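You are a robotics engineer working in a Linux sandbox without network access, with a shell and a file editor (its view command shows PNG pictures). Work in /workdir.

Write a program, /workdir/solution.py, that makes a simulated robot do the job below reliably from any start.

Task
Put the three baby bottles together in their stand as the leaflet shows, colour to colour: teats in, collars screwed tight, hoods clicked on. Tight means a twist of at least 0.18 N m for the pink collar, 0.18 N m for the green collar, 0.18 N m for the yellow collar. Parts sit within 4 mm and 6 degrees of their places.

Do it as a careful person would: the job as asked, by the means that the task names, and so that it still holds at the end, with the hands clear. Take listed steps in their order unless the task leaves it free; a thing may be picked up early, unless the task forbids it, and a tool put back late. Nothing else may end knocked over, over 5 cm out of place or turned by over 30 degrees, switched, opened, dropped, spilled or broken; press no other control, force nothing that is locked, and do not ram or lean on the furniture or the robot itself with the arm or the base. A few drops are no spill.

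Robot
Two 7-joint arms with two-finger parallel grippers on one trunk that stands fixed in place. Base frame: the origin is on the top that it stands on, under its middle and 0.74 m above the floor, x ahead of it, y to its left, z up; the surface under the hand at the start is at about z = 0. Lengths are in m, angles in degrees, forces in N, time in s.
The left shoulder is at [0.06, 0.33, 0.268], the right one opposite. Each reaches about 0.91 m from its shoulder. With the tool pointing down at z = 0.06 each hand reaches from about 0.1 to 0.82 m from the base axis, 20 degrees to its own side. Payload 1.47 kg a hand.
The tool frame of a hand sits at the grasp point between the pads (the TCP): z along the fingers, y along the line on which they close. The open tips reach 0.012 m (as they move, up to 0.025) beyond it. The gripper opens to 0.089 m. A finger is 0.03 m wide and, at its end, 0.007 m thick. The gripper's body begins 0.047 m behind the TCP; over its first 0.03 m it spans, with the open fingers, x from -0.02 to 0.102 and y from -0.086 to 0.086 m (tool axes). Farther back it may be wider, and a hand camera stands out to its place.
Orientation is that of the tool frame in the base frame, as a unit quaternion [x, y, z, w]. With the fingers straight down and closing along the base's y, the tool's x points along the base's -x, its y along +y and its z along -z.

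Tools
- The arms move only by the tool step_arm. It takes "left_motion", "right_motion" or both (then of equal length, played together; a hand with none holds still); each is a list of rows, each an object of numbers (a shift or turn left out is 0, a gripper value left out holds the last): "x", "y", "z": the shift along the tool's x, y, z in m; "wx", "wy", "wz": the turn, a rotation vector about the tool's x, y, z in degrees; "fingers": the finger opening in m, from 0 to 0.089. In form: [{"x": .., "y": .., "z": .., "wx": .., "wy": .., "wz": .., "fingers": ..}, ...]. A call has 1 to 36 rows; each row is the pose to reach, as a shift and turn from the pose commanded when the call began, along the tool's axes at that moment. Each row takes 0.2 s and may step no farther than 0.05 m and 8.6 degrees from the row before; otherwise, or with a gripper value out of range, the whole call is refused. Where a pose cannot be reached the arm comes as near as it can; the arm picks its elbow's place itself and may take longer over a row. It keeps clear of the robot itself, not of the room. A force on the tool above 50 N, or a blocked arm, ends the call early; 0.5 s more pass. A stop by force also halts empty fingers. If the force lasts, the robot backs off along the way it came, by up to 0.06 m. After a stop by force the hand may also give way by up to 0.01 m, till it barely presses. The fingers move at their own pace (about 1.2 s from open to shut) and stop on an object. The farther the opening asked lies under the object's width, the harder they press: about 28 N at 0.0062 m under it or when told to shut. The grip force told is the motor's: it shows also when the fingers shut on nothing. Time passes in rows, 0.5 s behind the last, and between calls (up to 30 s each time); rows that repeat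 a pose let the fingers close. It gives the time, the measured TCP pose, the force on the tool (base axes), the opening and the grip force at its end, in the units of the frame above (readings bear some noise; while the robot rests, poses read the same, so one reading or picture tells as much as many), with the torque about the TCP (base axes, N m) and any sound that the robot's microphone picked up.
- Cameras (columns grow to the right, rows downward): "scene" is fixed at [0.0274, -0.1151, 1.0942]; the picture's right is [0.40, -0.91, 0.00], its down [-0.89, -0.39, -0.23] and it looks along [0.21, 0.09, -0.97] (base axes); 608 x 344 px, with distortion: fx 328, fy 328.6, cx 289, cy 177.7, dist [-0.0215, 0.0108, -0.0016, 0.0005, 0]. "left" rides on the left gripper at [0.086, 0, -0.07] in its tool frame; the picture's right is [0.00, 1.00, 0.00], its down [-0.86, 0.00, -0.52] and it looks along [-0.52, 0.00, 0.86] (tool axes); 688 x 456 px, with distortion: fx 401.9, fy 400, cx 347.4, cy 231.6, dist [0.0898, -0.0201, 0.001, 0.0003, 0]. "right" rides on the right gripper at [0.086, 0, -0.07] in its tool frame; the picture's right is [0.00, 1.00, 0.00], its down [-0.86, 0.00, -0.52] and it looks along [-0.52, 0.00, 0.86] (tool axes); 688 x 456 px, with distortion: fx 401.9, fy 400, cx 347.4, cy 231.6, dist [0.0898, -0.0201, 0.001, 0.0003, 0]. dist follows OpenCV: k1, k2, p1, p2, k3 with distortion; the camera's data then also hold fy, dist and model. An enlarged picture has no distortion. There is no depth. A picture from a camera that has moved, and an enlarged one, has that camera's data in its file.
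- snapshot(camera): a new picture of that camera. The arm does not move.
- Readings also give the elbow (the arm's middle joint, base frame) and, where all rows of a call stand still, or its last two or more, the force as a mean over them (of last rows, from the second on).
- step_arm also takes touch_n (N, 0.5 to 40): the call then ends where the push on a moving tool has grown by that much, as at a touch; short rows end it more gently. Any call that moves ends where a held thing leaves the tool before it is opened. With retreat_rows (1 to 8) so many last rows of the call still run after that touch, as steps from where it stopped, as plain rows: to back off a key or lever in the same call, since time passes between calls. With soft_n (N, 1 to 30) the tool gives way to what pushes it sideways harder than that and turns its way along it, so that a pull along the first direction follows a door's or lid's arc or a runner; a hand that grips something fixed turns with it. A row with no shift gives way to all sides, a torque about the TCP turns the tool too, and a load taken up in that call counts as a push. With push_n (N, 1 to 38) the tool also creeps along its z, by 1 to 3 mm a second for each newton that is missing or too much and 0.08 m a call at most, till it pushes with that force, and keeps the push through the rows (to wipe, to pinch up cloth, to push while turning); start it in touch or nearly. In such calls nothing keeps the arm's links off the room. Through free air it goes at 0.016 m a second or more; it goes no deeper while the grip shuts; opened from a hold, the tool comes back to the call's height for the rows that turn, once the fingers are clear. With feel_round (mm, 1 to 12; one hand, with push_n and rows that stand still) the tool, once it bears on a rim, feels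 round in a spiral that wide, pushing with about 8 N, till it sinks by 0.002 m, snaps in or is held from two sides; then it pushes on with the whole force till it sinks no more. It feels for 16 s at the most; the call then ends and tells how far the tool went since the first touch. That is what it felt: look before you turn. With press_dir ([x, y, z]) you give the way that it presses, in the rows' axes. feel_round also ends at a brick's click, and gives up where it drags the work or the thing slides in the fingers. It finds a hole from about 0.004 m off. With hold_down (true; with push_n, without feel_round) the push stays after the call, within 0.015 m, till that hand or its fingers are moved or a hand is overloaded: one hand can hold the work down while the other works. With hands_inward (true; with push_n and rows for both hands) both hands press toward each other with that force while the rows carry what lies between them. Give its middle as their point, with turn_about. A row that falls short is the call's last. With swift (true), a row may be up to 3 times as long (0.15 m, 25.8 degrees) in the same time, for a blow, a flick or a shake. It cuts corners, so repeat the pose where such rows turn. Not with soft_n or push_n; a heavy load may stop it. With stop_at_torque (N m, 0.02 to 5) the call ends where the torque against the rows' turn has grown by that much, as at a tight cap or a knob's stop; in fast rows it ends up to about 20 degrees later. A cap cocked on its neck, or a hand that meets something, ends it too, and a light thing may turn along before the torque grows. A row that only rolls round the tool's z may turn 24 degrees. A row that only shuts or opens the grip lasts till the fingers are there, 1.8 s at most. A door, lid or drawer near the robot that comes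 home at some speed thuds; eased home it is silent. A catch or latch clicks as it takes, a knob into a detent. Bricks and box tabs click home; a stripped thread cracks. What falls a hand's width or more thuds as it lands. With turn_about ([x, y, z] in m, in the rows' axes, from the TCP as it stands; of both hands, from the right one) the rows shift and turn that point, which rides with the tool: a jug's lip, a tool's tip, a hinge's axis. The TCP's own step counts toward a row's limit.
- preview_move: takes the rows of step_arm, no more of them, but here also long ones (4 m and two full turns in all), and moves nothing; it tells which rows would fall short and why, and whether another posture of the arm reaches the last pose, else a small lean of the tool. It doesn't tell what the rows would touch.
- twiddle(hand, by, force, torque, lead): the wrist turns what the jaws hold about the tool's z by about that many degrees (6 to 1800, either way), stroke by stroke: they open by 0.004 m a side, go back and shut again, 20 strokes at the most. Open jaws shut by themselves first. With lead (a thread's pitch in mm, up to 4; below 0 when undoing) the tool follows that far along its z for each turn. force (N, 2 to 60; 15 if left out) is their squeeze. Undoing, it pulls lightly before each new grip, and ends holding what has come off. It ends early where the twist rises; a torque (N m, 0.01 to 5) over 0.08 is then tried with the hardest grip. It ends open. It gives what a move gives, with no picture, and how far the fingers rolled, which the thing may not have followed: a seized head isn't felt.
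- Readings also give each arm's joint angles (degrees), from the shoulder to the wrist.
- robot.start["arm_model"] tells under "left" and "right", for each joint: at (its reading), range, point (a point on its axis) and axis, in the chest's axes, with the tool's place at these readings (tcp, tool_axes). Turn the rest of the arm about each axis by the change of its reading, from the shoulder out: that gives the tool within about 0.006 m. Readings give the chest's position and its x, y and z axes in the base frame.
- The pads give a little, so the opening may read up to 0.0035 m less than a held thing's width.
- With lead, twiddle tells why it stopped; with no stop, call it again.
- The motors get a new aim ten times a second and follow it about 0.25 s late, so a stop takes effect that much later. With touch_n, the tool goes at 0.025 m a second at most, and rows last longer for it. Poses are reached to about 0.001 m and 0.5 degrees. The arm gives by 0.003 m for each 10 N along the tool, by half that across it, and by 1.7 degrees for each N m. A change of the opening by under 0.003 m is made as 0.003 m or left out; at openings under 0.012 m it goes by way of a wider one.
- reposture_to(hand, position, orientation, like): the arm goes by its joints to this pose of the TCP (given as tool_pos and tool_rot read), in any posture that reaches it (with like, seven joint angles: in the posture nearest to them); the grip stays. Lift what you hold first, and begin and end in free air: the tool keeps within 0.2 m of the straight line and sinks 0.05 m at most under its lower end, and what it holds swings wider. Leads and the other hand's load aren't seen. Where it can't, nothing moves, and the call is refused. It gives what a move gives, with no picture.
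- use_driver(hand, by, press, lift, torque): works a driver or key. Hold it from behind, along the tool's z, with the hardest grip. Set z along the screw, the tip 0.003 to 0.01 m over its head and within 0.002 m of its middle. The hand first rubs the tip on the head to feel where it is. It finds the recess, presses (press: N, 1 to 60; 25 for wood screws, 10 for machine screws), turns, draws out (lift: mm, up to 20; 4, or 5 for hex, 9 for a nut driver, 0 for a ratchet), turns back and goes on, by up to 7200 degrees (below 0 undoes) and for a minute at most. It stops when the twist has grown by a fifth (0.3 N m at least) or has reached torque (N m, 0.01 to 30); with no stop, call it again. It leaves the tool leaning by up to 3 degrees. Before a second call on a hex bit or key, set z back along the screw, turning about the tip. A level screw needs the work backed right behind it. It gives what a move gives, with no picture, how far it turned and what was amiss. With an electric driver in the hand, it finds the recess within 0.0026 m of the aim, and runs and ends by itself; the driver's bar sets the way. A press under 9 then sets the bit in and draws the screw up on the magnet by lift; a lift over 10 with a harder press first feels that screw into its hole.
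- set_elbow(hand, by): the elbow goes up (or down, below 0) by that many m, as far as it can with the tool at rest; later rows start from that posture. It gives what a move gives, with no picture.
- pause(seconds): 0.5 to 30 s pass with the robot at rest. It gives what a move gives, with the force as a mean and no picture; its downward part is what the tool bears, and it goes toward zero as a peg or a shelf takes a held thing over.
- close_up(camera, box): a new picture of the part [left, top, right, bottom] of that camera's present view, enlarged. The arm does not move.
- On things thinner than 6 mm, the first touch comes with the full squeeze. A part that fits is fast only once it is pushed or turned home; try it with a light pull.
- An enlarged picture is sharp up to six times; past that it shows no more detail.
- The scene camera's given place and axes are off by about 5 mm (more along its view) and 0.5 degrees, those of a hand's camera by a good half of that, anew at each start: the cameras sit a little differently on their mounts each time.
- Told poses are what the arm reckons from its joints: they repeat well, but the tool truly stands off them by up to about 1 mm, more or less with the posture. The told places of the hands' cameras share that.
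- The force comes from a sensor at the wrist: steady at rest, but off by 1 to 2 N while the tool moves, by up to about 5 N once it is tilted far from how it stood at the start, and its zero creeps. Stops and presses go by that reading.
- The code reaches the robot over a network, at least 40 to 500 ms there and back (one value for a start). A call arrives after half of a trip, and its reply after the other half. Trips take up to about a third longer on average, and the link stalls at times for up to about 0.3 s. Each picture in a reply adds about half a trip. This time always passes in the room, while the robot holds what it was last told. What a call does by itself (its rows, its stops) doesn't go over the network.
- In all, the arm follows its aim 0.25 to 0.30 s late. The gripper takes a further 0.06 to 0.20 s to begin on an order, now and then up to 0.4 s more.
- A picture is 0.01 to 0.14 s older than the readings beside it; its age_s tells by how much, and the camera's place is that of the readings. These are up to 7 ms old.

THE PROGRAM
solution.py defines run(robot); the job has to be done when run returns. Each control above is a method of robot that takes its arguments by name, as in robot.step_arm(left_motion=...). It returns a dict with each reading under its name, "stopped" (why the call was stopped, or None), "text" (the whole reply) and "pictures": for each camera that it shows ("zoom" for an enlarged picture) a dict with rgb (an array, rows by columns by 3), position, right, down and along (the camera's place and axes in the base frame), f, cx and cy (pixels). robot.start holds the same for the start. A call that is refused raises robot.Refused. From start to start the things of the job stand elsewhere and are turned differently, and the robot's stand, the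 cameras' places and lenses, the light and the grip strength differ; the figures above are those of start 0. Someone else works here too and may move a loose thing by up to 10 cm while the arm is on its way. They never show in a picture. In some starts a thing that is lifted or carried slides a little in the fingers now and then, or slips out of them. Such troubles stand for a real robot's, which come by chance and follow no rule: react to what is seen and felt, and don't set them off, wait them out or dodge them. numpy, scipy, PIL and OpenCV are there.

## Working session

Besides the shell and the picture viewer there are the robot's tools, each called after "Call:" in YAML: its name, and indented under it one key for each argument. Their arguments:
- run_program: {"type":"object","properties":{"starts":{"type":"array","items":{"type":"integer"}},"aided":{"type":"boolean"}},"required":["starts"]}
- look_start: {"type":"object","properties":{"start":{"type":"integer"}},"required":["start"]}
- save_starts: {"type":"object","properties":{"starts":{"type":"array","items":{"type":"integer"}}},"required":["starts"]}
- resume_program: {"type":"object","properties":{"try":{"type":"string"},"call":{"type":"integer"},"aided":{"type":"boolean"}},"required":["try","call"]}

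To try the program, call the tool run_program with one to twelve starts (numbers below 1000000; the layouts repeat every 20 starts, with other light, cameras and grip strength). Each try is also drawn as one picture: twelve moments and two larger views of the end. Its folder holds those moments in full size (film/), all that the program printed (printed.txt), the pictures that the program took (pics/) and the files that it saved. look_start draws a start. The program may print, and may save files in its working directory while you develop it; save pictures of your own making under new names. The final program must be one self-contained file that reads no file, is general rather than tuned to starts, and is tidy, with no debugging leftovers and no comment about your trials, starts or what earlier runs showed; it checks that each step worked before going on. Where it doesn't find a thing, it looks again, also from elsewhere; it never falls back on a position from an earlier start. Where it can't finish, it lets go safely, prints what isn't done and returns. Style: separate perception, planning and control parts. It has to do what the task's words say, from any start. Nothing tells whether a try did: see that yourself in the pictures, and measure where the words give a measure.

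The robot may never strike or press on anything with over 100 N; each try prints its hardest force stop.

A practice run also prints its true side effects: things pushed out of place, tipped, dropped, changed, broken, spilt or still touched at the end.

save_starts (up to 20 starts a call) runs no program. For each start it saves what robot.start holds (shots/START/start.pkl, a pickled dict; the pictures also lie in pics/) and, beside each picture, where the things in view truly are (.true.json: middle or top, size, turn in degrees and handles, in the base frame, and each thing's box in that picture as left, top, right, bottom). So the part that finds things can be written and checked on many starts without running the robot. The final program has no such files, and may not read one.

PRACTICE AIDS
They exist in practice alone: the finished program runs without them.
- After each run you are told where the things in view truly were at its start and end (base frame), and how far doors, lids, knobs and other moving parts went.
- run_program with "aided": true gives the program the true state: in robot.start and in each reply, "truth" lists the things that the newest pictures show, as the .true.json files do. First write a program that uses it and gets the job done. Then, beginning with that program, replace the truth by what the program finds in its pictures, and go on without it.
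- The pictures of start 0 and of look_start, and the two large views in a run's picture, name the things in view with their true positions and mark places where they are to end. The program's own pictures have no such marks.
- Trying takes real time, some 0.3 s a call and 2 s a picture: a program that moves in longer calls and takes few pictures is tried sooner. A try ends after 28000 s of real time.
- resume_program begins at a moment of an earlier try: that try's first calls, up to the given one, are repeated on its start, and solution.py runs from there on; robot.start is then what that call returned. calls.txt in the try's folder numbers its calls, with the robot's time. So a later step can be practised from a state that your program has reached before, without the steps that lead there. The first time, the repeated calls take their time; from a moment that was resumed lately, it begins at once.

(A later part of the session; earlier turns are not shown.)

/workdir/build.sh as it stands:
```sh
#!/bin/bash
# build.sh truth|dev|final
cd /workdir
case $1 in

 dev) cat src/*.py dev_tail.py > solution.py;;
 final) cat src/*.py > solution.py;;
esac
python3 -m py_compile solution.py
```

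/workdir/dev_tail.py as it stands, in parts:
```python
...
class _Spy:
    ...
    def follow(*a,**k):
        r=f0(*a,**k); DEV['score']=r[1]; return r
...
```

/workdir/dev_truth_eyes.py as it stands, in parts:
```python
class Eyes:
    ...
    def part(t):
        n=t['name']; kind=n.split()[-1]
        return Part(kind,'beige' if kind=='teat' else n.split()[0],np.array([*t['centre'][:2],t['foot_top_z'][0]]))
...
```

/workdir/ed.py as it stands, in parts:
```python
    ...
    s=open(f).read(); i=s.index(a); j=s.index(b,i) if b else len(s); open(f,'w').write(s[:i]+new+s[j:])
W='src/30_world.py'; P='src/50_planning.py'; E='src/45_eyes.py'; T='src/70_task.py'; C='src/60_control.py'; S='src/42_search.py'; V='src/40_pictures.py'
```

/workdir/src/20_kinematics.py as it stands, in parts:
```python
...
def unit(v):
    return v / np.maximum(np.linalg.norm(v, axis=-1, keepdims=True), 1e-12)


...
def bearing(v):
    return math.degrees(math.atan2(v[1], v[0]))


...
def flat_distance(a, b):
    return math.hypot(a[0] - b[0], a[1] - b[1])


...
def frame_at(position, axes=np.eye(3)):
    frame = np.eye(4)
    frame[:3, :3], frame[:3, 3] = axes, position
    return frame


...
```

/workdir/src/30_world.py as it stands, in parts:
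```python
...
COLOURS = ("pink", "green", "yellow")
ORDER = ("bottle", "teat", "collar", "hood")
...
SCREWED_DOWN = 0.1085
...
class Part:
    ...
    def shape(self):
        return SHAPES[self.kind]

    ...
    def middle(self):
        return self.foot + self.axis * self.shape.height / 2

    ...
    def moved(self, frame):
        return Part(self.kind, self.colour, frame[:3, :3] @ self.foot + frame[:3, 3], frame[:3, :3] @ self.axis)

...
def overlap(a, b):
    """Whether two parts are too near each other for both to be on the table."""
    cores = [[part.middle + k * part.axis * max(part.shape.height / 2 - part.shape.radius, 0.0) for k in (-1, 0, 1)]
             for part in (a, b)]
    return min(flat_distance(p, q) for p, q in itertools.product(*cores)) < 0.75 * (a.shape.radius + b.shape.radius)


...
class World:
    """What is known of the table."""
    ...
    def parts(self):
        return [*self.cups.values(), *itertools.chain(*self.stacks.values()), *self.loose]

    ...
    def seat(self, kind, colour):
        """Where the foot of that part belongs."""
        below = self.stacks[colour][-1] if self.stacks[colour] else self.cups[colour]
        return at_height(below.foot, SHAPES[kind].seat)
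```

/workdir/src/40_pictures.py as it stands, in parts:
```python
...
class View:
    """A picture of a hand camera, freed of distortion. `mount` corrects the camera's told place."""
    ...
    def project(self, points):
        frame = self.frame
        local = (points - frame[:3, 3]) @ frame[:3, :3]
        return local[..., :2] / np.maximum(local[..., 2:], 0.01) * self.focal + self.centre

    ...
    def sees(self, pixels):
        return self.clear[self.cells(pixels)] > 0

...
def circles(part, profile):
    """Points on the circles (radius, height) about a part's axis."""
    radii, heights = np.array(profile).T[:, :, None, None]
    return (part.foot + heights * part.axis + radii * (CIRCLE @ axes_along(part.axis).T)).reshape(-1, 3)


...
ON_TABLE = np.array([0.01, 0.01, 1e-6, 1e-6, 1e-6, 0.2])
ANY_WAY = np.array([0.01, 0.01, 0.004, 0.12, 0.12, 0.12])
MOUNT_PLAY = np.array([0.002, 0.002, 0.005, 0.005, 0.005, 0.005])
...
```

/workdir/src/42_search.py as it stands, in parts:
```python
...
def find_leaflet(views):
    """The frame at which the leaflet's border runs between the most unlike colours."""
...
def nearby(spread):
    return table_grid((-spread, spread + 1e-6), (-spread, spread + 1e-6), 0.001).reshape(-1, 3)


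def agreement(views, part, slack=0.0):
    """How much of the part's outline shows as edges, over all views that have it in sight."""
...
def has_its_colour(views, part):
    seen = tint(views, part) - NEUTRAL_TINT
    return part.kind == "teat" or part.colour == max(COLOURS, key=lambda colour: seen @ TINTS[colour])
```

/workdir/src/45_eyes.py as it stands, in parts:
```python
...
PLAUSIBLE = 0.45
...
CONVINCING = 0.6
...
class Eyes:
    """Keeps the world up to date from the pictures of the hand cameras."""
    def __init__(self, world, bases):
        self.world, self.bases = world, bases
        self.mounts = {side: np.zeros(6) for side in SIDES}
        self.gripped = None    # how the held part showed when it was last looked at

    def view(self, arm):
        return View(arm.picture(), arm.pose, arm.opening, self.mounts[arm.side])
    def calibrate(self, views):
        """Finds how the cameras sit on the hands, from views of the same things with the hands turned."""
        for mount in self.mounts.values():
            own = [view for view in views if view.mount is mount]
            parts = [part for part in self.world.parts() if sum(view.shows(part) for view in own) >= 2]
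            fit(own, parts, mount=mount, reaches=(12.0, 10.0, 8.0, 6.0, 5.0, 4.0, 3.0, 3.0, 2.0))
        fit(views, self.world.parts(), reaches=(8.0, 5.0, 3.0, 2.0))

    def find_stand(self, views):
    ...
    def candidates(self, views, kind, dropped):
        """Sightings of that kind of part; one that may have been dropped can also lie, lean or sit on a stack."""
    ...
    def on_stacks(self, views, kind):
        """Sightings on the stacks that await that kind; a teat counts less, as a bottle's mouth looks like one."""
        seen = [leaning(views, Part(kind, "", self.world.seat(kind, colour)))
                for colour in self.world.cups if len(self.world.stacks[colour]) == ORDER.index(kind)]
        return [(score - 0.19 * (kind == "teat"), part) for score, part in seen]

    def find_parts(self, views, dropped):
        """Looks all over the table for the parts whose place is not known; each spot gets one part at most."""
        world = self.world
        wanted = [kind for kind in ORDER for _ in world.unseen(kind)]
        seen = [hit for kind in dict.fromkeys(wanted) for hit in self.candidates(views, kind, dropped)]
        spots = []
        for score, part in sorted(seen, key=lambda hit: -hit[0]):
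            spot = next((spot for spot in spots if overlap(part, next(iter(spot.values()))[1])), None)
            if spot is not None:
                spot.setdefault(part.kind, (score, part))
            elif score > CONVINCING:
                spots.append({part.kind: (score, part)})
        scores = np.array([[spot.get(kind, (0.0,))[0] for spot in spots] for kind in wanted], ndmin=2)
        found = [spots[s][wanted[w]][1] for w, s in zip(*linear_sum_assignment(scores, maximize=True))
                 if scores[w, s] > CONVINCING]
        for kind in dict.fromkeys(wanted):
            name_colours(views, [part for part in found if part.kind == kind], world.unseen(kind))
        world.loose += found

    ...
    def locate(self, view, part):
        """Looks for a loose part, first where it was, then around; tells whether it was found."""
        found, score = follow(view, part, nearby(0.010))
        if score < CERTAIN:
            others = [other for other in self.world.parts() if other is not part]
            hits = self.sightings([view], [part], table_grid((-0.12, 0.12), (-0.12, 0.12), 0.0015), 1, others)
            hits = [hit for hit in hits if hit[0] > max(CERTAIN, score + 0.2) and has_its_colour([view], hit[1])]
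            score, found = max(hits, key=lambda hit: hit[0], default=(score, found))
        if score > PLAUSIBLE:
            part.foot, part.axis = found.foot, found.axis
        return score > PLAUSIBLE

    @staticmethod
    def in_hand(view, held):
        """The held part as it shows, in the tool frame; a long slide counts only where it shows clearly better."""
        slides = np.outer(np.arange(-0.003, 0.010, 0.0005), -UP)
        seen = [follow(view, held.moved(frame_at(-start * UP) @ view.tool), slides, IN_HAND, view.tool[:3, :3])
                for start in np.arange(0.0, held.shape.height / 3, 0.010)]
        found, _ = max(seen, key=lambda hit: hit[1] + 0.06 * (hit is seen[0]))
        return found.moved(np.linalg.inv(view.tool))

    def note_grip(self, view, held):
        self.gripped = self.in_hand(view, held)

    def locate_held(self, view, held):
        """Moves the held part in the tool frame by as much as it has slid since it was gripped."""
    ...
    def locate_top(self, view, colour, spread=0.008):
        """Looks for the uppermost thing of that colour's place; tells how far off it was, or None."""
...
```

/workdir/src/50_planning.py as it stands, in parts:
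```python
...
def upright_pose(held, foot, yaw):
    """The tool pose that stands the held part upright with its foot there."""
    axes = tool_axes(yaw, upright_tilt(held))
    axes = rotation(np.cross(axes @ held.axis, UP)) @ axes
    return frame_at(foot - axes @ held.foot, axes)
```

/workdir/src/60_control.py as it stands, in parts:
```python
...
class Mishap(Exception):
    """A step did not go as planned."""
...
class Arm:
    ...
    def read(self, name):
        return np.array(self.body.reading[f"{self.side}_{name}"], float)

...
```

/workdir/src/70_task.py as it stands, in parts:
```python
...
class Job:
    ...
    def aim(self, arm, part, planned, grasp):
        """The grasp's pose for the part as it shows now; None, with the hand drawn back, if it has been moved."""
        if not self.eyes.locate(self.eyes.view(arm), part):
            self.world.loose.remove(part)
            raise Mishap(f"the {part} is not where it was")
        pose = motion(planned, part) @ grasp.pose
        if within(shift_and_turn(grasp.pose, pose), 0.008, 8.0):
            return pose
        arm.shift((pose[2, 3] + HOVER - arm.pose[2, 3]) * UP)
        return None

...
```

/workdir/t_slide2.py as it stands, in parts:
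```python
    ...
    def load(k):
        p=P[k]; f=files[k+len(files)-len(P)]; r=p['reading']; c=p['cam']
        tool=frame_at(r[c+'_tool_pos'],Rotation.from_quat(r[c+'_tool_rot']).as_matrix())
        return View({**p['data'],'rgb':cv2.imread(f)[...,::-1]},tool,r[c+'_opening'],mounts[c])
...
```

View /workdir/tmp/b.png

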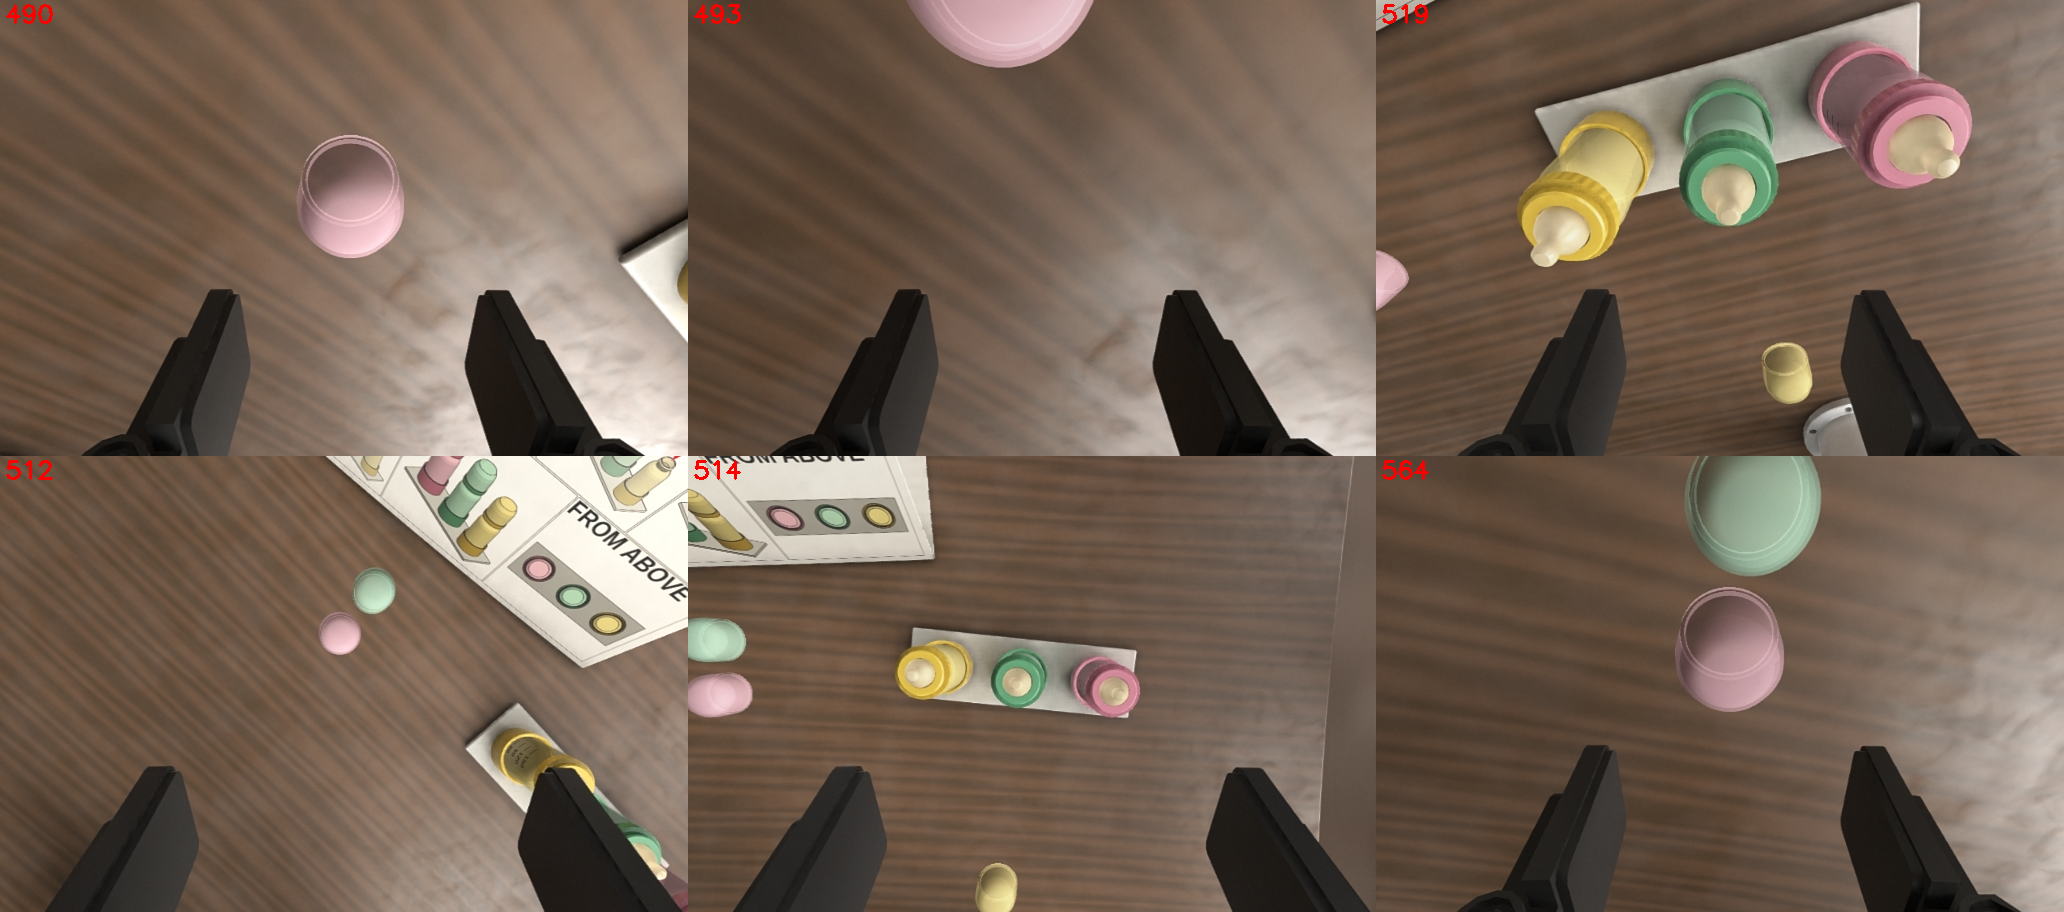

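View /workdir/tmp/a.png

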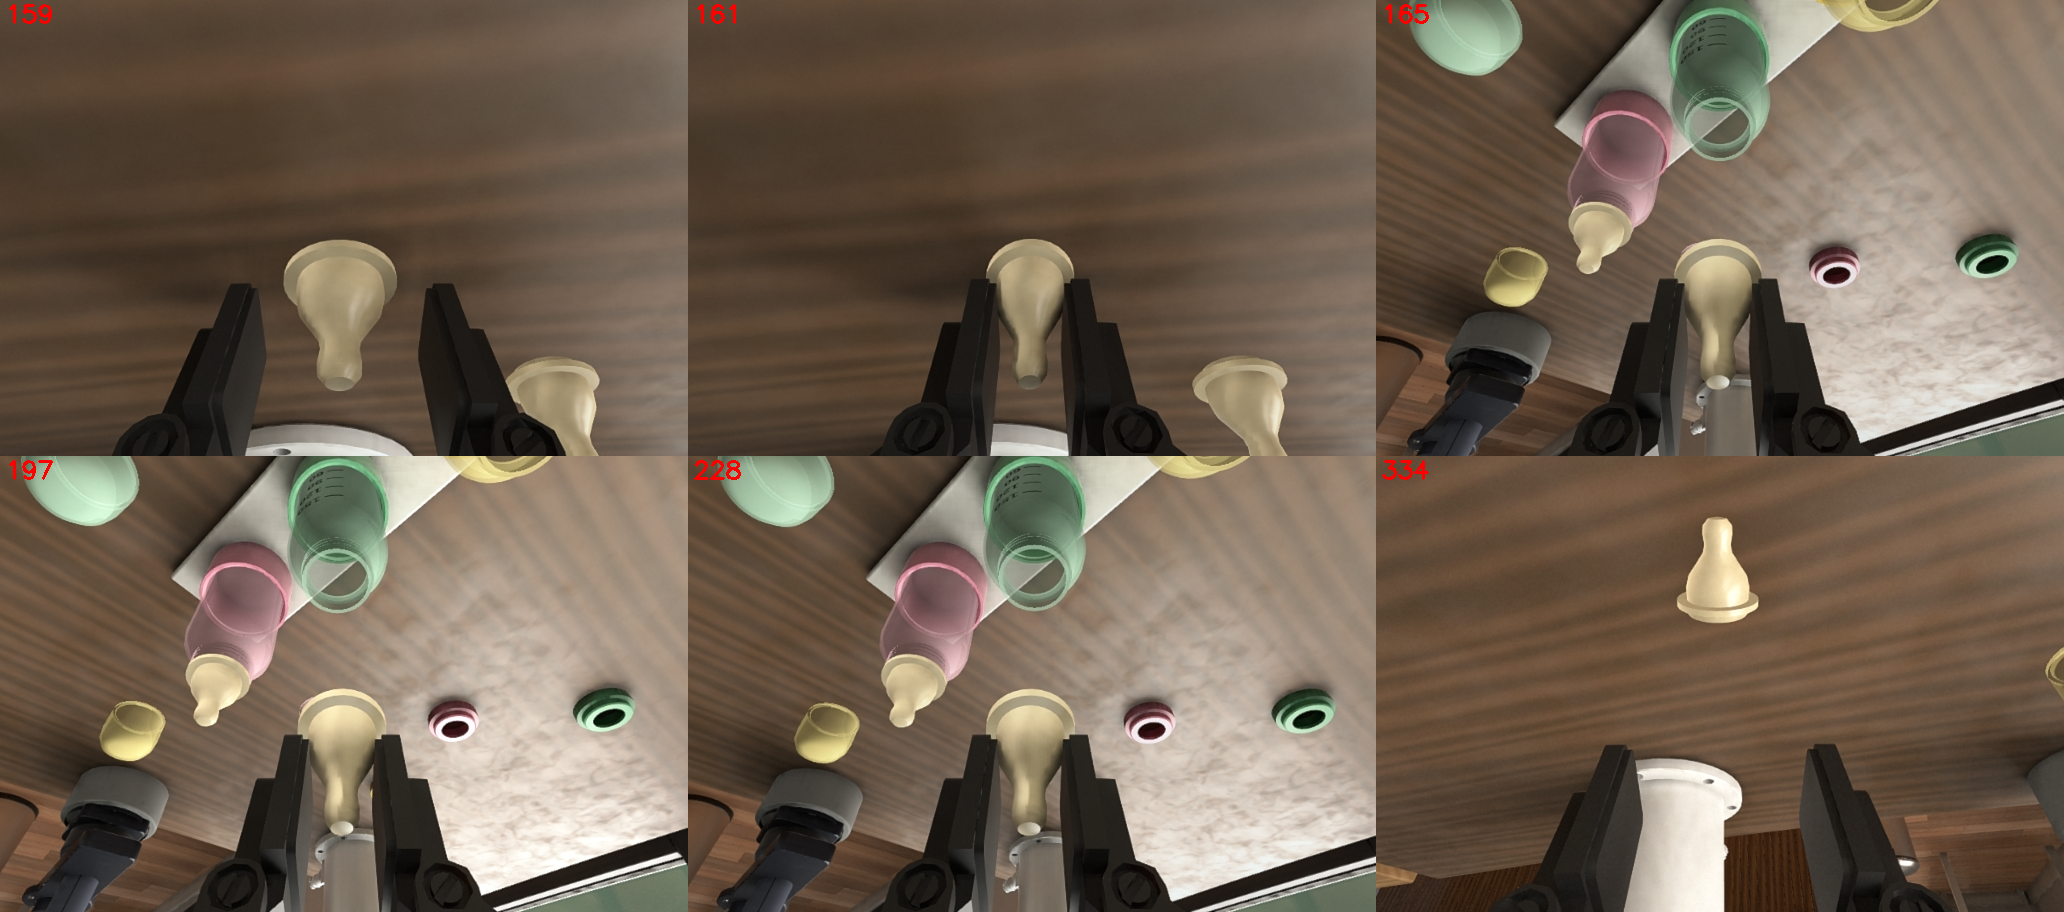

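```bash
cd /workdir && cat > t_off.py <<'EOF'
import sys,glob,json
for f in sorted(glob.glob('src/*.py')): exec(open(f).read())
np.set_printoptions(precision=3,suppress=True,linewidth=200)
class Run:
    def __init__(s,run):
        s.run=run; s.world=World(); s.eyes=Eyes(s.world,[np.zeros(3),np.array([.06,.33,.268]),np.array([.06,-.33,.268])])
        s.ns=sorted(int(f.split('/')[-1].split('_')[0]) for f in glob.glob(f'runs/{run}/pics/*.json'))[3:]
    def view(s,n,opening=.089):
        f=glob.glob(f'runs/{s.run}/pics/{n:03d}_*.json')[0]; d=json.load(open(f)); side=f[:-5].split('_')[-1]
        r,dn,al=(np.array(d[k]) for k in('right','down','along')); c,sn=math.cos(math.radians(31)),math.sin(math.radians(31))
        x=-c*dn-sn*al; z=-sn*dn+c*al
        tool=frame_at(np.array(d['position'])-0.086*x+0.07*z,Rotation.from_matrix(np.array([x,r,z]).T).as_matrix())
        return View({**d,'rgb':cv2.imread(f[:-4]+'png')[...,::-1]},tool,opening,s.eyes.mounts[side])
    def explore(s):
        views=[s.view(n) for n in s.ns[:8]]
        s.world.leaflet=find_leaflet(views); s.eyes.find_stand(views); s.eyes.find_parts(views,False)
        s.eyes.calibrate(views+[s.view(n) for n in s.ns[8:14]])
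        print({k:(v*1000).round(1) for k,v in s.eyes.mounts.items()})
EOF
cat > t_2013.py <<'EOF'
exec(open('t_off.py').read())
R=Run('049_start2013'); R.explore(); w=R.world
print([(str(p),p.foot[:2]) for p in w.parts()])
w.loose=[p for p in w.loose if p.kind=='hood' and p.colour!='pink']
for c in COLOURS:
    for k in ORDER[:3]: w.stacks[c].append(Part(k,'beige' if k=='teat' else c,w.seat(k,c)))
    w.stacks[c][-1].foot[2]=SCREWED_DOWN
views=[R.view(n) for n in R.ns if 500<=n<=516]
for s,p in sorted(R.eyes.candidates(views,'hood',True),key=lambda h:-h[0])[:8]: print('%.2f'%s,p.foot,round(p.tilt),has_its_colour(views,Part('hood','pink',p.foot,p.axis)))
print([(str(p),round(agreement(views,p,.002),2)) for p in w.parts()])
EOF
python3 t_2013.py
```

```text
{'left': array([-1.2,  1.1, -2.7,  3. ,  1.5,  5.9]), 'right': array([-3.3, -0.3,  5.7,  1.8,  1.6, -2.1])}
[('pink cup', array([ 0.465, -0.401])), ('green cup', array([ 0.474, -0.312])), ('yellow cup', array([ 0.482, -0.222])), ('pink bottle', array([0.329, 0.045])), ('green bottle', array([0.358, 0.24 ])), ('yellow bottle', array([0.219, 0.124])), ('teat', array([0.43 , 0.042])), ('teat', array([0.297, 0.515])), ('teat', array([ 0.453, -0.085])), ('yellow collar', array([ 0.178, -0.031])), ('green collar', array([ 0.18, -0.5 ])), ('pink collar', array([ 0.258, -0.047])), ('yellow hood', array([ 0.205, -0.281])), ('green hood', array([0.51 , 0.038])), ('pink hood', array([ 0.386, -0.033]))]
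0.91 [ 0.477 -0.312  0.117] 2 False
0.84 [ 0.447  0.035 -0.   ] 0 True
0.81 [ 0.447  0.035 -0.001] 1 True
0.74 [0.447 0.034 0.031] 178 True
0.63 [0.448 0.033 0.044] 180 True
0.61 [ 0.482 -0.223  0.116] 2 False
0.59 [0.452 0.054 0.029] 100 True
0.58 [0.451 0.055 0.024] 99 True
[('pink cup', np.float64(0.74)), ('green cup', np.float64(0.77)), ('yellow cup', np.float64(0.69)), ('pink bottle', np.float64(0.84)), ('teat', np.float64(0.81)), ('pink collar', np.float64(0.85)), ('green bottle', np.float64(0.86)), ('teat', np.float64(0.83)), ('green collar', np.float64(0.9)), ('yellow bottle', np.float64(0.81)), ('teat', np.float64(0.84)), ('yellow collar', np.float64(0.89)), ('yellow hood', np.float64(0.86)), ('green hood', np.float64(0.91))]
```

```bash
cd /workdir && cat > t_999.py <<'EOF'
exec(open('t_off.py').read())
R=Run('049_start999985'); R.explore(); w=R.world; E=R.eyes
print([(str(p),p.foot[:2].round(4).tolist()) for p in w.parts() if p.kind in('cup','teat')])
for c in COLOURS: w.stacks[c].append(Part('bottle',c,w.seat('bottle',c)))
for name,at,looks,grip,over,colour in (('right',(0.23,0.28),(155,157,159),161,(165,197,228),'green'),('left',(0.153,0.208),(311,315,317),319,(322,),'green'),('left',(0.253,0.035),(129,133,135),138,(141,),'pink')):
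    t=min((p for p in w.loose if p.kind=='teat'),key=lambda p:flat_distance(p.foot,at))
    for n in looks:
        v=R.view(n,0.048); ok=E.locate(v,t); print(name,n,ok,(1000*(t.foot[:2]-at)).round(1),v.tool[:3,3].round(4),v.tool[:3,2])
    v=R.view(grip,0.021); held=t.moved(np.linalg.inv(v.tool)); print(' held',held.foot.round(4),held.axis); held.foot[1],held.axis=0,unit(held.axis*(1,0,1))
    E.note_grip(v,held); print(' gripped',E.gripped.foot.round(4),E.gripped.axis)
    for n in over:
        v=R.view(n,0.021); E.locate_held(v,held); r=E.locate_top(v,colour); print(' ',n,'held',held.foot.round(4),held.axis,'now',E.in_hand(v,E.gripped).foot.round(4),'top',r,w.stacks[colour][0].foot.round(4),'teat over',held.moved(v.tool).foot.round(4),v.tool[:3,2])
EOF
python3 t_999.py
```

```text
{'left': array([ 1.3, -1.3,  4.4,  0.8, -0.8,  4.4]), 'right': array([ 0.9, -1.2,  1.1, -1.7,  5.9, -0.7])}
[('yellow cup', [0.5329, 0.0109]), ('green cup', [0.4436, 0.023]), ('pink cup', [0.3543, 0.0352]), ('teat', [0.2291, 0.2793]), ('teat', [0.1518, 0.2073]), ('teat', [0.252, 0.0349])]
right 155 True [ 0.  -0.9] [0.226 0.279 0.125] [-0.207  0.035 -0.978]
right 157 True [ 0.1 -1. ] [0.227 0.279 0.072] [-0.211  0.04  -0.977]
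right 159 True [ 0.2 -0.9] [0.227 0.279 0.035] [-0.208  0.032 -0.978]
 held [ 0.01  -0.001  0.035] [-0.209  0.004 -0.978]
 gripped [0.01  0.    0.035] [-0.196  0.    -0.981]
  165 held [0.01  0.    0.035] [-0.209  0.    -0.978] now [0.009 0.    0.033] top 0.0011975973653921732 [0.445 0.023 0.008] teat over [0.444 0.021 0.206] [-0.164 -0.13  -0.978]
  197 held [0.01  0.    0.038] [-0.191  0.    -0.982] now [0.009 0.    0.036] top 0.0007443897382072932 [0.444 0.023 0.008] teat over [0.443 0.018 0.203] [-0.159 -0.139 -0.977]
  228 held [0.01  0.    0.038] [-0.191  0.    -0.982] now [0.009 0.    0.037] top 0.0008623122927560858 [0.445 0.023 0.008] teat over [0.439 0.019 0.201] [-0.159 -0.129 -0.979]
left 311 True [-1.  -0.2] [0.152 0.206 0.126] [-0.261  0.313 -0.913]
left 315 True [-1.4 -0.1] [0.153 0.206 0.071] [-0.269  0.315 -0.91 ]
left 317 True [-1.1 -0.3] [0.152 0.206 0.037] [-0.267  0.31  -0.913]
 held [ 0.014 -0.001  0.034] [-0.409  0.006 -0.913]
 gripped [ 0.013 -0.     0.035] [-0.405 -0.    -0.914]
  322 held [ 0.014 -0.001  0.034] [-0.409  0.    -0.913] now [ 0.012 -0.     0.032] top 0.0011907446149927625 [0.444 0.022 0.008] teat over [0.445 0.023 0.204] [-0.312  0.265 -0.912]
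left 129 True [-1.1  0.4] [0.252 0.035 0.123] [-0.003  0.003 -1.   ]
left 133 True [-1.2  0.5] [0.251 0.035 0.072] [-0.001  0.    -1.   ]
left 135 True [-1.   0.3] [0.252 0.035 0.032] [-0.002  0.    -1.   ]
 held [0.    0.    0.032] [-0.002  0.001 -1.   ]
 gripped [-0.001  0.     0.033] [ 0.019  0.    -1.   ]
  141 held [0.    0.    0.032] [-0.002  0.    -1.   ] now [-0.001  0.     0.041] top 0.0009726702965017233 [0.355 0.036 0.008] teat over [0.356 0.035 0.206] [-0.003  0.001 -1.   ]
```

```bash
cd /workdir && sed -n 136,150p runs/049_start999985/calls.txt | tr '\n' ';'; cat > solution.py <<'EOF'
def run(robot):
    r = robot.pause(seconds=0.5)
    print({k: v for k, v in r.items() if k.startswith("right_") and "joint" not in k})
    for t in robot.snapshot(camera="right")["truth"]:
        if t["name"] in ("teat", "green baby bottle"):
            print(t["name"], t["centre"], t["foot_top_z"], t["tilt"])
EOF
```

```text
136 256.8 s step_arm;137 262.5 s step_arm;138 262.6 s snapshot;139 264.3 s step_arm;140 265.4 s step_arm;141 266.5 s step_arm;142 267.7 s pause;143 269.2 s step_arm;144 270.8 s step_arm;145 271.7 s step_arm;146 272.6 s step_arm;147 273.7 s pause;148 275.1 s step_arm;149 276.6 s step_arm;150 277.5 s step_arm;
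```

Call:
resume_program:
  try: "049_start999985"
  call: 172
  aided: true

```text
start 999985: the program ran to its end; ended at 304 s after 2 calls; force stops 0; side effects: feed teat yellow is still touched; picture: runs/050_start999985/film.png
truly, at the start (base frame, m): bottle stand middle [0.444, 0.024, 0.02], turned -8.0 degrees; pink baby bottle middle [0.338, 0.42, 0.056], turned 4.0 degrees; teat middle [0.153, 0.208, 0.019], turned 95.0 degrees; green baby bottle middle [0.326, 0.313, 0.056], turned -167.0 degrees; teat middle [0.253, 0.035, 0.019], turned 126.0 degrees; yellow baby bottle middle [0.635, 0.333, 0.056], turned 104.0 degrees; teat middle [0.23, 0.28, 0.019], turned 133.0 degrees; pink collar middle [0.35, -0.211, 0.009], turned 113.0 degrees; pink hood middle [0.267, -0.102, 0.023], turned -49.0 degrees; green collar middle [0.457, -0.31, 0.009], turned -112.0 degrees; green hood middle [0.354, 0.149, 0.023], turned 49.0 degrees; yellow collar middle [0.214, -0.252, 0.009], turned -108.0 degrees; yellow hood middle [0.139, 0.039, 0.023], turned -18.0 degrees; leaflet middle [0.744, 0.054, 0.133], turned -90.0 degrees
truly, at the end (base frame, m): bottle stand middle [0.444, 0.024, 0.02], turned -8.0 degrees; pink baby bottle middle [0.356, 0.036, 0.064], turned -56.0 degrees; teat middle [0.153, 0.208, 0.019], turned 95.0 degrees; green baby bottle middle [0.444, 0.023, 0.064], turned 154.0 degrees; teat middle [0.355, 0.036, 0.135], turned 127.0 degrees; yellow baby bottle middle [0.533, 0.011, 0.064], turned 74.0 degrees; teat middle [0.443, 0.022, 0.135], turned -175.0 degrees; pink collar middle [0.35, -0.211, 0.009], turned 113.0 degrees; pink hood middle [0.267, -0.102, 0.023], turned -49.0 degrees; green collar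 middle [0.457, -0.31, 0.009], turned -112.0 degrees; green hood middle [0.354, 0.149, 0.023], turned 49.0 degrees; yellow hood middle [0.139, 0.039, 0.023], turned -18.0 degrees; leaflet middle [0.744, 0.054, 0.133], turned -90.0 degrees
{'right_tool_pos': [0.4409, 0.0203, 0.1548], 'right_tool_rot': [0.935, 0.339, -0.095, 0.034], 'right_contact_force': [0.3, 0.7, 0.3], 'right_mean force': [0.4, 0.55, 0.67], 'right_ft_torque': [-0.08, 0.0, 0.02], 'right_opening': 0.0194, 'right_finger_force': 8.1, 'right_elbow': [0.1901, -0.2371, 0.5188]}
teat [0.153, 0.208, 0.019] [0.0, 0.038] 0
green baby bottle [0.444, 0.023, 0.064] [0.008, 0.12] 0
teat [0.355, 0.036, 0.135] [0.116, 0.154] 0
teat [0.443, 0.022, 0.135] [0.116, 0.154] 0
```

```bash
cd /workdir && cp solution.py tmp/probe.py && cp tmp/solution_048.py solution.py
```

```text
(no output)
```

```bash
cd /workdir && sed -n 166,200p runs/049_start999985/calls.txt | tr '\n' ';'; echo; cat > t_999.py <<'EOF'
exec(open('t_off.py').read())
R=Run('049_start999985'); R.explore(); w=R.world; E=R.eyes
for c in COLOURS: w.stacks[c].append(Part('bottle',c,w.seat('bottle',c)))
t=min((p for p in w.loose if p.kind=='teat'),key=lambda p:flat_distance(p.foot,(0.23,0.28)))
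for n in (155,157,159): E.locate(R.view(n,0.048),t)
for o0,o1 in ((0.021,0.021),(0.021,0.0194),(0.0205,0.0194),(0.022,0.0194)):
    v=R.view(161,o0); held=t.moved(np.linalg.inv(v.tool)); held.foot[1],held.axis=0,unit(held.axis*(1,0,1))
    E.note_grip(v,held); print(o0,o1,' gripped',(1000*E.gripped.foot).round(1),E.gripped.axis)
    for n,o in ((165,o0),(197,o1),(228,o1)):
        v=R.view(n,o); now=E.in_hand(v,E.gripped)
        px=[v.project(circles(p.moved(v.tool),p.shape.pieces[0])) for p in (E.gripped,now)]
        d=np.abs(px[1]-px[0])[v.sees(px[0]),1].mean()
        E.locate_held(v,held); print(' ',n,'now',(1000*now.foot).round(1),now.axis,'px %.1f'%d,'held',(1000*held.foot).round(1),held.axis,'target z',upright_pose(held,w.seat('teat','green'),-140)[:3,3].round(4)*1000)
EOF
python3 t_999.py
```

```text
166 296.0 s step_arm;167 297.3 s step_arm;168 297.5 s snapshot;169 299.1 s step_arm;170 300.3 s step_arm;171 301.4 s pause;172 303.0 s step_arm;173 304.5 s step_arm;174 305.4 s step_arm;175 306.3 s step_arm;176 307.4 s pause;177 308.9 s step_arm;178 310.4 s step_arm;179 311.3 s step_arm;180 312.2 s step_arm;181 313.4 s pause;182 314.7 s step_arm;183 316.2 s step_arm;184 317.2 s step_arm;185 318.1 s step_arm;186 319.2 s pause;187 320.6 s step_arm;188 322.1 s step_arm;189 323.1 s step_arm;190 324.1 s step_arm;191 325.2 s pause;192 326.6 s step_arm;193 328.1 s step_arm;194 329.0 s step_arm;195 329.9 s step_arm;196 331.3 s step_arm;197 331.4 s snapshot;198 333.1 s step_arm;199 334.2 s pause;200 335.8 s step_arm;
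{'left': array([ 1.3, -1.3,  4.4,  0.8, -0.8,  4.4]), 'right': array([ 0.9, -1.2,  1.1, -1.7,  5.9, -0.7])}
0.021 0.021  gripped [ 9.6  0.  35.1] [-0.196  0.    -0.981]
  165 now [ 8.9  0.  35.6] [-0.184  0.    -0.983] px 0.4 held [10.3  0.  34.5] [-0.209  0.    -0.978] target z [441.4  21.2 151.9]
  197 now [ 9.2  0.2 38.3] [-0.178  0.    -0.984] px 5.6 held [10.   0.2 37.7] [-0.191  0.    -0.982] target z [441.4  21.5 154.9]
  228 now [ 9.2  0.3 38. ] [-0.176  0.    -0.984] px 0.4 held [10.   0.3 37.7] [-0.191  0.    -0.982] target z [441.4  21.6 154.9]
0.021 0.0194  gripped [ 9.6  0.  35.1] [-0.196  0.    -0.981]
  165 now [ 8.9  0.  35.6] [-0.184  0.    -0.983] px 0.4 held [10.3  0.  34.5] [-0.209  0.    -0.978] target z [441.4  21.2 151.9]
  197 now [ 9.2  0.2 38.2] [-0.177  0.    -0.984] px 5.5 held [10.   0.2 37.6] [-0.19   0.    -0.982] target z [441.4  21.4 154.9]
  228 now [ 9.2  0.3 38. ] [-0.175  0.    -0.985] px 0.4 held [10.   0.3 37.6] [-0.19   0.    -0.982] target z [441.3  21.5 154.9]
0.0205 0.0194  gripped [ 9.6  0.1 35.1] [-0.198  0.    -0.98 ]
  165 now [ 9.   0.  35.6] [-0.185 -0.    -0.983] px 0.4 held [10.3  0.  34.5] [-0.209  0.    -0.978] target z [441.4  21.2 151.9]
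  197 now [ 9.3  0.2 38.2] [-0.178  0.    -0.984] px 5.5 held [10.   0.2 37.7] [-0.189  0.    -0.982] target z [441.4  21.4 154.9]
  228 now [ 9.2  0.3 38. ] [-0.176  0.    -0.984] px 0.4 held [10.   0.3 37.7] [-0.189  0.    -0.982] target z [441.3  21.5 154.9]
0.022 0.0194  gripped [ 9.6 -0.  35.1] [-0.196  0.    -0.981]
  165 now [ 9.   0.  35.6] [-0.184  0.    -0.983] px 0.4 held [10.3  0.  34.5] [-0.209  0.    -0.978] target z [441.4  21.1 151.9]
  197 now [ 9.2  0.2 38.2] [-0.175  0.    -0.984] px 5.5 held [10.   0.2 37.7] [-0.189  0.    -0.982] target z [441.4  21.4 154.9]
  228 now [ 9.2  0.2 38. ] [-0.172  0.    -0.985] px 0.4 held [10.   0.2 37.7] [-0.189  0.    -0.982] target z [441.4  21.5 154.9]
```

```bash
cd /workdir && sed -n 80,140p dev_tail.py; python3 - <<'EOF'
p='src/45_eyes.py'; s=open(p).read()
def sub(a,b):
    global s
    assert s.count(a)==1,a
    s=s.replace(a,b)
sub('''        self.gripped = None    # how the held part showed when it was last looked at
''','''        self.gripped = None    # how the held part showed when it was last looked at
        self.missed = []       # parts that did not show where they were expected
''')
sub('''        """Sightings on the stacks that await that kind; a teat counts less, as a bottle's mouth looks like one."""
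''','''        """Sightings on the stacks that await that kind; a teat counts less, as a bottle's mouth looks like one."""
''')
sub('''    def find_parts(self, views, dropped):
''','''    def credit(self, score, part):
        """Ranks a sighting lower on a stack, whose top resembles the next part, and where such a part was missed."""
        doubts = (part.lowest > 0.1) + sum(
            other.kind == part.kind and overlap(other, part) and other.axis @ part.axis > 0.8 for other in self.missed)
        return min(score, CONVINCING + (score - CONVINCING) / 3.0 ** doubts)

    def find_parts(self, views, dropped):
''')
sub('''        seen = [hit for kind in dict.fromkeys(wanted) for hit in self.candidates(views, kind, dropped)]
''','''        seen = [(self.credit(score, part), part)
                for kind in dict.fromkeys(wanted) for score, part in self.candidates(views, kind, dropped)]
''')
sub('''        found, score = follow(view, part, nearby(0.010))
''','''        end_on = abs(unit(view.told[:3, 3] - part.middle) @ part.axis) > 0.9
        found, score = follow(view, part, nearby(0.010), UNTURNED if end_on else ON_TABLE)
''')
sub('''            part.foot, part.axis = found.foot, found.axis
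        return score > PLAUSIBLE
''','''            part.foot, part.axis = found.foot, found.axis
        else:
            self.world.loose.remove(part)
            self.missed.append(part)
        return score > PLAUSIBLE
''')
sub('''        """Looks for a loose part, first where it was, then around; tells whether it was found."""
''','''        """Looks for a loose part, first where it was, then around; tells whether it was found, or else forgets it."""
''')
open(p,'w').write(s)
p='src/40_pictures.py'; s=open(p).read()
sub('''ANY_WAY = ''','''UNTURNED = np.array([0.01, 0.01, 1e-6, 1e-6, 1e-6, 1e-6])
ANY_WAY = ''')
open(p,'w').write(s)
p='src/70_task.py'; s=open(p).read()
sub('''            self.world.loose.remove(part)
            raise Mishap(f"the {part} is not where it was")''','''            raise Mishap(f"the {part} is not where it was")''')
open(p,'w').write(s)
EOF
cat > t_777.py <<'EOF'
exec(open('t_off.py').read())
R=Run('049_start77777'); R.explore(); w=R.world; E=R.eyes
w.loose=[p for p in w.loose if p.kind not in('teat','bottle')]
for c in COLOURS:
    for k in ORDER[:2 if c!='yellow' else 1]: w.stacks[c].append(Part(k,'beige' if k=='teat' else c,w.seat(k,c)))
E.find_parts([R.view(n) for n in R.ns if 245<=n<=260],True); t=w.loose[-1]; print(t,t.middle,t.axis,bearing(t.axis))
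for n in (265,268,270,278,282,284,292,294,296,305,308,310,274):
    v=R.view(n,0.048); c=unit(v.told[:3,3]-t.middle)@t.axis; print(n,E.locate(v,t),t.middle.round(4),'%.1f'%bearing(t.axis),'%.2f'%c)
EOF
python3 t_777.py
cat >> t_2013.py <<'EOF'
R.eyes.find_parts(views,True); print([(str(p),p.foot) for p in w.loose])
EOF
python3 t_2013.py | tail -1
```

```text
def _m(self,*a): _mi(self,*a); print('   MISHAP',a,file=DEV['spy'].log,flush=True)
Mishap.__init__=_m
np.set_printoptions(linewidth=200,suppress=True)
_run=run
def run(robot):
    spy=_Spy(robot); spy.h='left'; DEV['spy']=spy
    _pickle.dump({k:v for k,v in robot.start.items() if k!='pictures'},open('start.pkl','wb'))
    _run(spy)
{'left': array([ 1.7, -2.7,  0.7, -0.1,  3.3,  1.5]), 'right': array([-2. , -0.5,  2.2,  3.1,  3.3, -3.8])}
teat [0.691 0.121 0.012] [-0.281 -0.89  -0.358] -107.53694809166777
265 True [0.692 0.121 0.012] -107.7 -0.86
268 True [0.692 0.121 0.012] -107.7 -0.97
270 True [0.692 0.121 0.012] -107.7 -1.00
278 True [0.692 0.121 0.012] -107.4 -0.86
282 True [0.692 0.121 0.012] -107.4 -0.97
284 True [0.692 0.121 0.012] -107.4 -1.00
292 True [0.692 0.121 0.012] -107.2 -0.85
294 True [0.692 0.121 0.012] -107.2 -0.97
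296 True [0.692 0.121 0.012] -107.2 -1.00
305 True [0.692 0.121 0.012] -107.6 -0.86
308 True [0.692 0.121 0.012] -107.6 -0.97
310 True [0.692 0.121 0.012] -107.6 -1.00
274 True [0.691 0.12  0.012] -107.5 -0.74
[('yellow hood', array([ 0.205, -0.281, -0.   ])), ('green hood', array([ 0.51 ,  0.038, -0.   ])), ('pink hood', array([ 0.447,  0.035, -0.   ]))]
```

```bash
cd /workdir && ./build.sh dev
```

```text
(no output)
```

Call:
run_program:
  starts: [999985,77777]
  aided: true

```text
start 999985: the program ran to its end; ended at 967 s after 565 calls; force stops 0; side effects: none; picture: runs/051_start999985/film.png
truly, at the start (base frame, m): bottle stand middle [0.444, 0.024, 0.02], turned -8.0 degrees; pink baby bottle middle [0.338, 0.42, 0.056], turned 4.0 degrees; teat middle [0.153, 0.208, 0.019], turned 95.0 degrees; green baby bottle middle [0.326, 0.313, 0.056], turned -167.0 degrees; teat middle [0.253, 0.035, 0.019], turned 126.0 degrees; yellow baby bottle middle [0.635, 0.333, 0.056], turned 104.0 degrees; teat middle [0.23, 0.28, 0.019], turned 133.0 degrees; pink collar middle [0.35, -0.211, 0.009], turned 113.0 degrees; pink hood middle [0.267, -0.102, 0.023], turned -49.0 degrees; green collar middle [0.457, -0.31, 0.009], turned -112.0 degrees; green hood middle [0.354, 0.149, 0.023], turned 49.0 degrees; yellow collar middle [0.214, -0.252, 0.009], turned -108.0 degrees; yellow hood middle [0.139, 0.039, 0.023], turned -18.0 degrees; leaflet middle [0.744, 0.054, 0.133], turned -90.0 degrees
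truly, at the end (base frame, m): bottle stand middle [0.444, 0.023, 0.02], turned -8.0 degrees; pink baby bottle middle [0.355, 0.035, 0.064], turned -56.0 degrees; teat middle [0.533, 0.01, 0.135], turned 116.0 degrees; green baby bottle middle [0.445, 0.023, 0.064], turned 153.0 degrees; teat middle [0.355, 0.034, 0.135], turned 140.0 degrees; yellow baby bottle middle [0.533, 0.011, 0.064], turned 74.0 degrees; teat middle [0.445, 0.023, 0.135], turned -178.0 degrees; pink collar middle [0.355, 0.035, 0.117], turned -70.0 degrees; pink hood middle [0.355, 0.035, 0.141], turned -47.0 degrees; green collar middle [0.445, 0.023, 0.117], turned 76.0 degrees; green hood middle [0.445, 0.023, 0.141], turned 50.0 degrees; yellow collar middle [0.533, 0.011, 0.117], turned -15.0 degrees; yellow hood middle [0.533, 0.011, 0.141], turned 152.0 degrees; leaflet middle [0.744, 0.054, 0.133], turned -90.0 degrees
The pink collar is tight: 0.38 N m after 574 degrees.
The green collar is tight: 0.33 N m after 574 degrees.
The yellow collar is tight: 0.46 N m after 578 degrees.
All three bottles are put together.

start 77777: the program ran to its end; ended at 1017 s after 597 calls; force stops 0; side effects: none; picture: runs/051_start77777/film.png
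truly, at the start (base frame, m): bottle stand middle [0.362, -0.271, 0.02], turned -167.0 degrees; pink baby bottle middle [0.147, -0.053, 0.056], turned 25.0 degrees; teat middle [0.486, 0.007, 0.019], turned 99.0 degrees; green baby bottle middle [0.372, 0.001, 0.056], turned 64.0 degrees; teat middle [0.431, -0.142, 0.019], turned -64.0 degrees; yellow baby bottle middle [0.464, 0.196, 0.056], turned -152.0 degrees; teat middle [0.408, 0.303, 0.019], turned 168.0 degrees; pink collar middle [0.253, -0.535, 0.009], turned -68.0 degrees; pink hood middle [0.239, -0.05, 0.023], turned -111.0 degrees; green collar middle [0.304, -0.425, 0.009], turned 114.0 degrees; green hood middle [0.596, -0.42, 0.023], turned -73.0 degrees; yellow collar middle [0.142, -0.457, 0.009], turned -147.0 degrees; yellow hood middle [0.534, -0.115, 0.023], turned 157.0 degrees; leaflet middle [0.718, -0.16, 0.133], turned -91.0 degrees
truly, at the end (base frame, m): bottle stand middle [0.361, -0.271, 0.02], turned -167.0 degrees; pink baby bottle middle [0.448, -0.251, 0.064], turned -48.0 degrees; teat middle [0.361, -0.271, 0.135], turned 70.0 degrees; green baby bottle middle [0.36, -0.271, 0.064], turned 22.0 degrees; teat middle [0.449, -0.251, 0.135], turned -115.0 degrees; yellow baby bottle middle [0.272, -0.291, 0.064], turned -165.0 degrees; teat middle [0.272, -0.291, 0.135], turned 96.0 degrees; pink collar middle [0.448, -0.251, 0.117], turned 136.0 degrees; pink hood middle [0.448, -0.251, 0.141], turned -162.0 degrees; green collar middle [0.36, -0.271, 0.117], turned -73.0 degrees; green hood middle [0.36, -0.271, 0.141], turned -134.0 degrees; yellow collar middle [0.272, -0.291, 0.117], turned 46.0 degrees; yellow hood middle [0.272, -0.291, 0.141], turned 147.0 degrees
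The pink collar is tight: 0.39 N m after 582 degrees.
The green collar is tight: 0.37 N m after 577 degrees.
The yellow collar is tight: 0.35 N m after 583 degrees.
All three bottles are put together.
```

```bash
cd /workdir && cp tmp/solution_048.py solution.py; grep -n "locate_held\|MISHAP" runs/051_start999985/trace.txt | cut -c1-170
```

```text
79:   EYE locate_held pink bottle None slid [0.  0.5 0. ] ax [-0.002 -0.    -1.   ] score 0.23  err [-1.1 -0. ] z 0.0987/0.099 tilt 0
108:   EYE locate_held green bottle None slid [0.  0.6 0. ] ax [ 0.  0. -1.] score 0.24  err [-1.4  0. ] z 0.0969/0.097 tilt 0
139:   EYE locate_held yellow bottle None slid [-0.1  0.5  1.5] ax [-0.009 -0.    -1.   ] score 0.24  err [-1.6 -0.3] z 0.0966/0.098 tilt 0
179:   EYE locate_held teat None slid [ 0.  -0.6  0. ] ax [ 0. -0. -1.] score 0.23  err [-0.1  0.4] z 0.2052/0.205 tilt 2
210:   EYE locate_held teat None slid [ 0. -0.  0.] ax [-0.207  0.    -0.978] score 0.16  err [0.8 0.2] z 0.2062/0.205 tilt 1
242:   EYE locate_held teat None slid [ 1.1 -0.6  2.4] ax [-0.413 -0.    -0.911] score 0.31  err [-0.2  0.2] z 0.2035/0.204 tilt 2
271:   EYE locate_held pink collar None slid [0.  0.5 0. ] ax [ 0.002  0.    -1.   ] score 0.94  err [-0.2 -0.4] z 0.2034/0.204 tilt 0
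360:   EYE locate_held green collar None slid [0.  0.6 0. ] ax [ 0.006 -0.    -1.   ] score 0.95  err [ 0.5 -0.5] z 0.2016/0.202 tilt 0
472:   EYE locate_held yellow collar None slid [0. 1. 0.] ax [-0.204  0.    -0.979] score 0.86  err [-0.3 -1.3] z 0.2040/0.204 tilt 0
593:   EYE locate_held pink hood None slid [-0.1  0.4  0.3] ax [ 0.031 -0.    -1.   ] score 0.29  err [ 0.1 -0.9] z 0.2092/0.210 tilt 0
639:   EYE locate_held green hood None slid [0.  0.5 0. ] ax [ 0.005  0.    -1.   ] score 0.20  err [-1.5 -0.2] z 0.2086/0.209 tilt 0
676:   EYE locate_held yellow hood None slid [0.  0.5 0. ] ax [ 0. -0. -1.] score 0.21  err [-1.2 -0.4] z 0.2105/0.211 tilt 0
```

```bash
cd /workdir && cat > solution.py <<'EOF'
def run(robot):
    print({k: v for k, v in robot.start.items() if k.startswith("right_") and "joint" not in k})
EOF
```

```text
(no output)
```

Call:
resume_program:
  try: "049_start999985"
  call: 134

```text
start 999985: the program ran to its end; ended at 255 s after 0 calls; force stops 0; side effects: feed teat yellow is still touched; picture: runs/052_start999985/film.png
truly, at the start (base frame, m): bottle stand middle [0.444, 0.024, 0.02], turned -8.0 degrees; pink baby bottle middle [0.338, 0.42, 0.056], turned 4.0 degrees; teat middle [0.153, 0.208, 0.019], turned 95.0 degrees; green baby bottle middle [0.326, 0.313, 0.056], turned -167.0 degrees; teat middle [0.253, 0.035, 0.019], turned 126.0 degrees; yellow baby bottle middle [0.635, 0.333, 0.056], turned 104.0 degrees; teat middle [0.23, 0.28, 0.019], turned 133.0 degrees; pink collar middle [0.35, -0.211, 0.009], turned 113.0 degrees; pink hood middle [0.267, -0.102, 0.023], turned -49.0 degrees; green collar middle [0.457, -0.31, 0.009], turned -112.0 degrees; green hood middle [0.354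, 0.149, 0.023], turned 49.0 degrees; yellow collar middle [0.214, -0.252, 0.009], turned -108.0 degrees; yellow hood middle [0.139, 0.039, 0.023], turned -18.0 degrees; leaflet middle [0.744, 0.054, 0.133], turned -90.0 degrees
truly, at the end (base frame, m): bottle stand middle [0.444, 0.024, 0.02], turned -8.0 degrees; pink baby bottle middle [0.356, 0.036, 0.064], turned -56.0 degrees; teat middle [0.153, 0.208, 0.019], turned 95.0 degrees; green baby bottle middle [0.445, 0.023, 0.064], turned 153.0 degrees; yellow baby bottle middle [0.533, 0.011, 0.064], turned 74.0 degrees; teat middle [0.23, 0.28, 0.019], turned 133.0 degrees; green hood middle [0.354, 0.149, 0.023], turned 49.0 degrees; yellow hood middle [0.139, 0.039, 0.023], turned -18.0 degrees
{'right_tool_pos': [0.227, 0.2798, 0.036], 'right_tool_rot': [0.991, -0.087, -0.103, -0.007], 'right_contact_force': [-0.2, -0.3, 2.7], 'right_mean force': [0.0, 0.31, 1.22], 'right_ft_torque': [-0.05, -0.02, 0.02], 'right_opening': 0.0202, 'right_finger_force': 10.0, 'right_elbow': [0.168, -0.1059, 0.431]}
```

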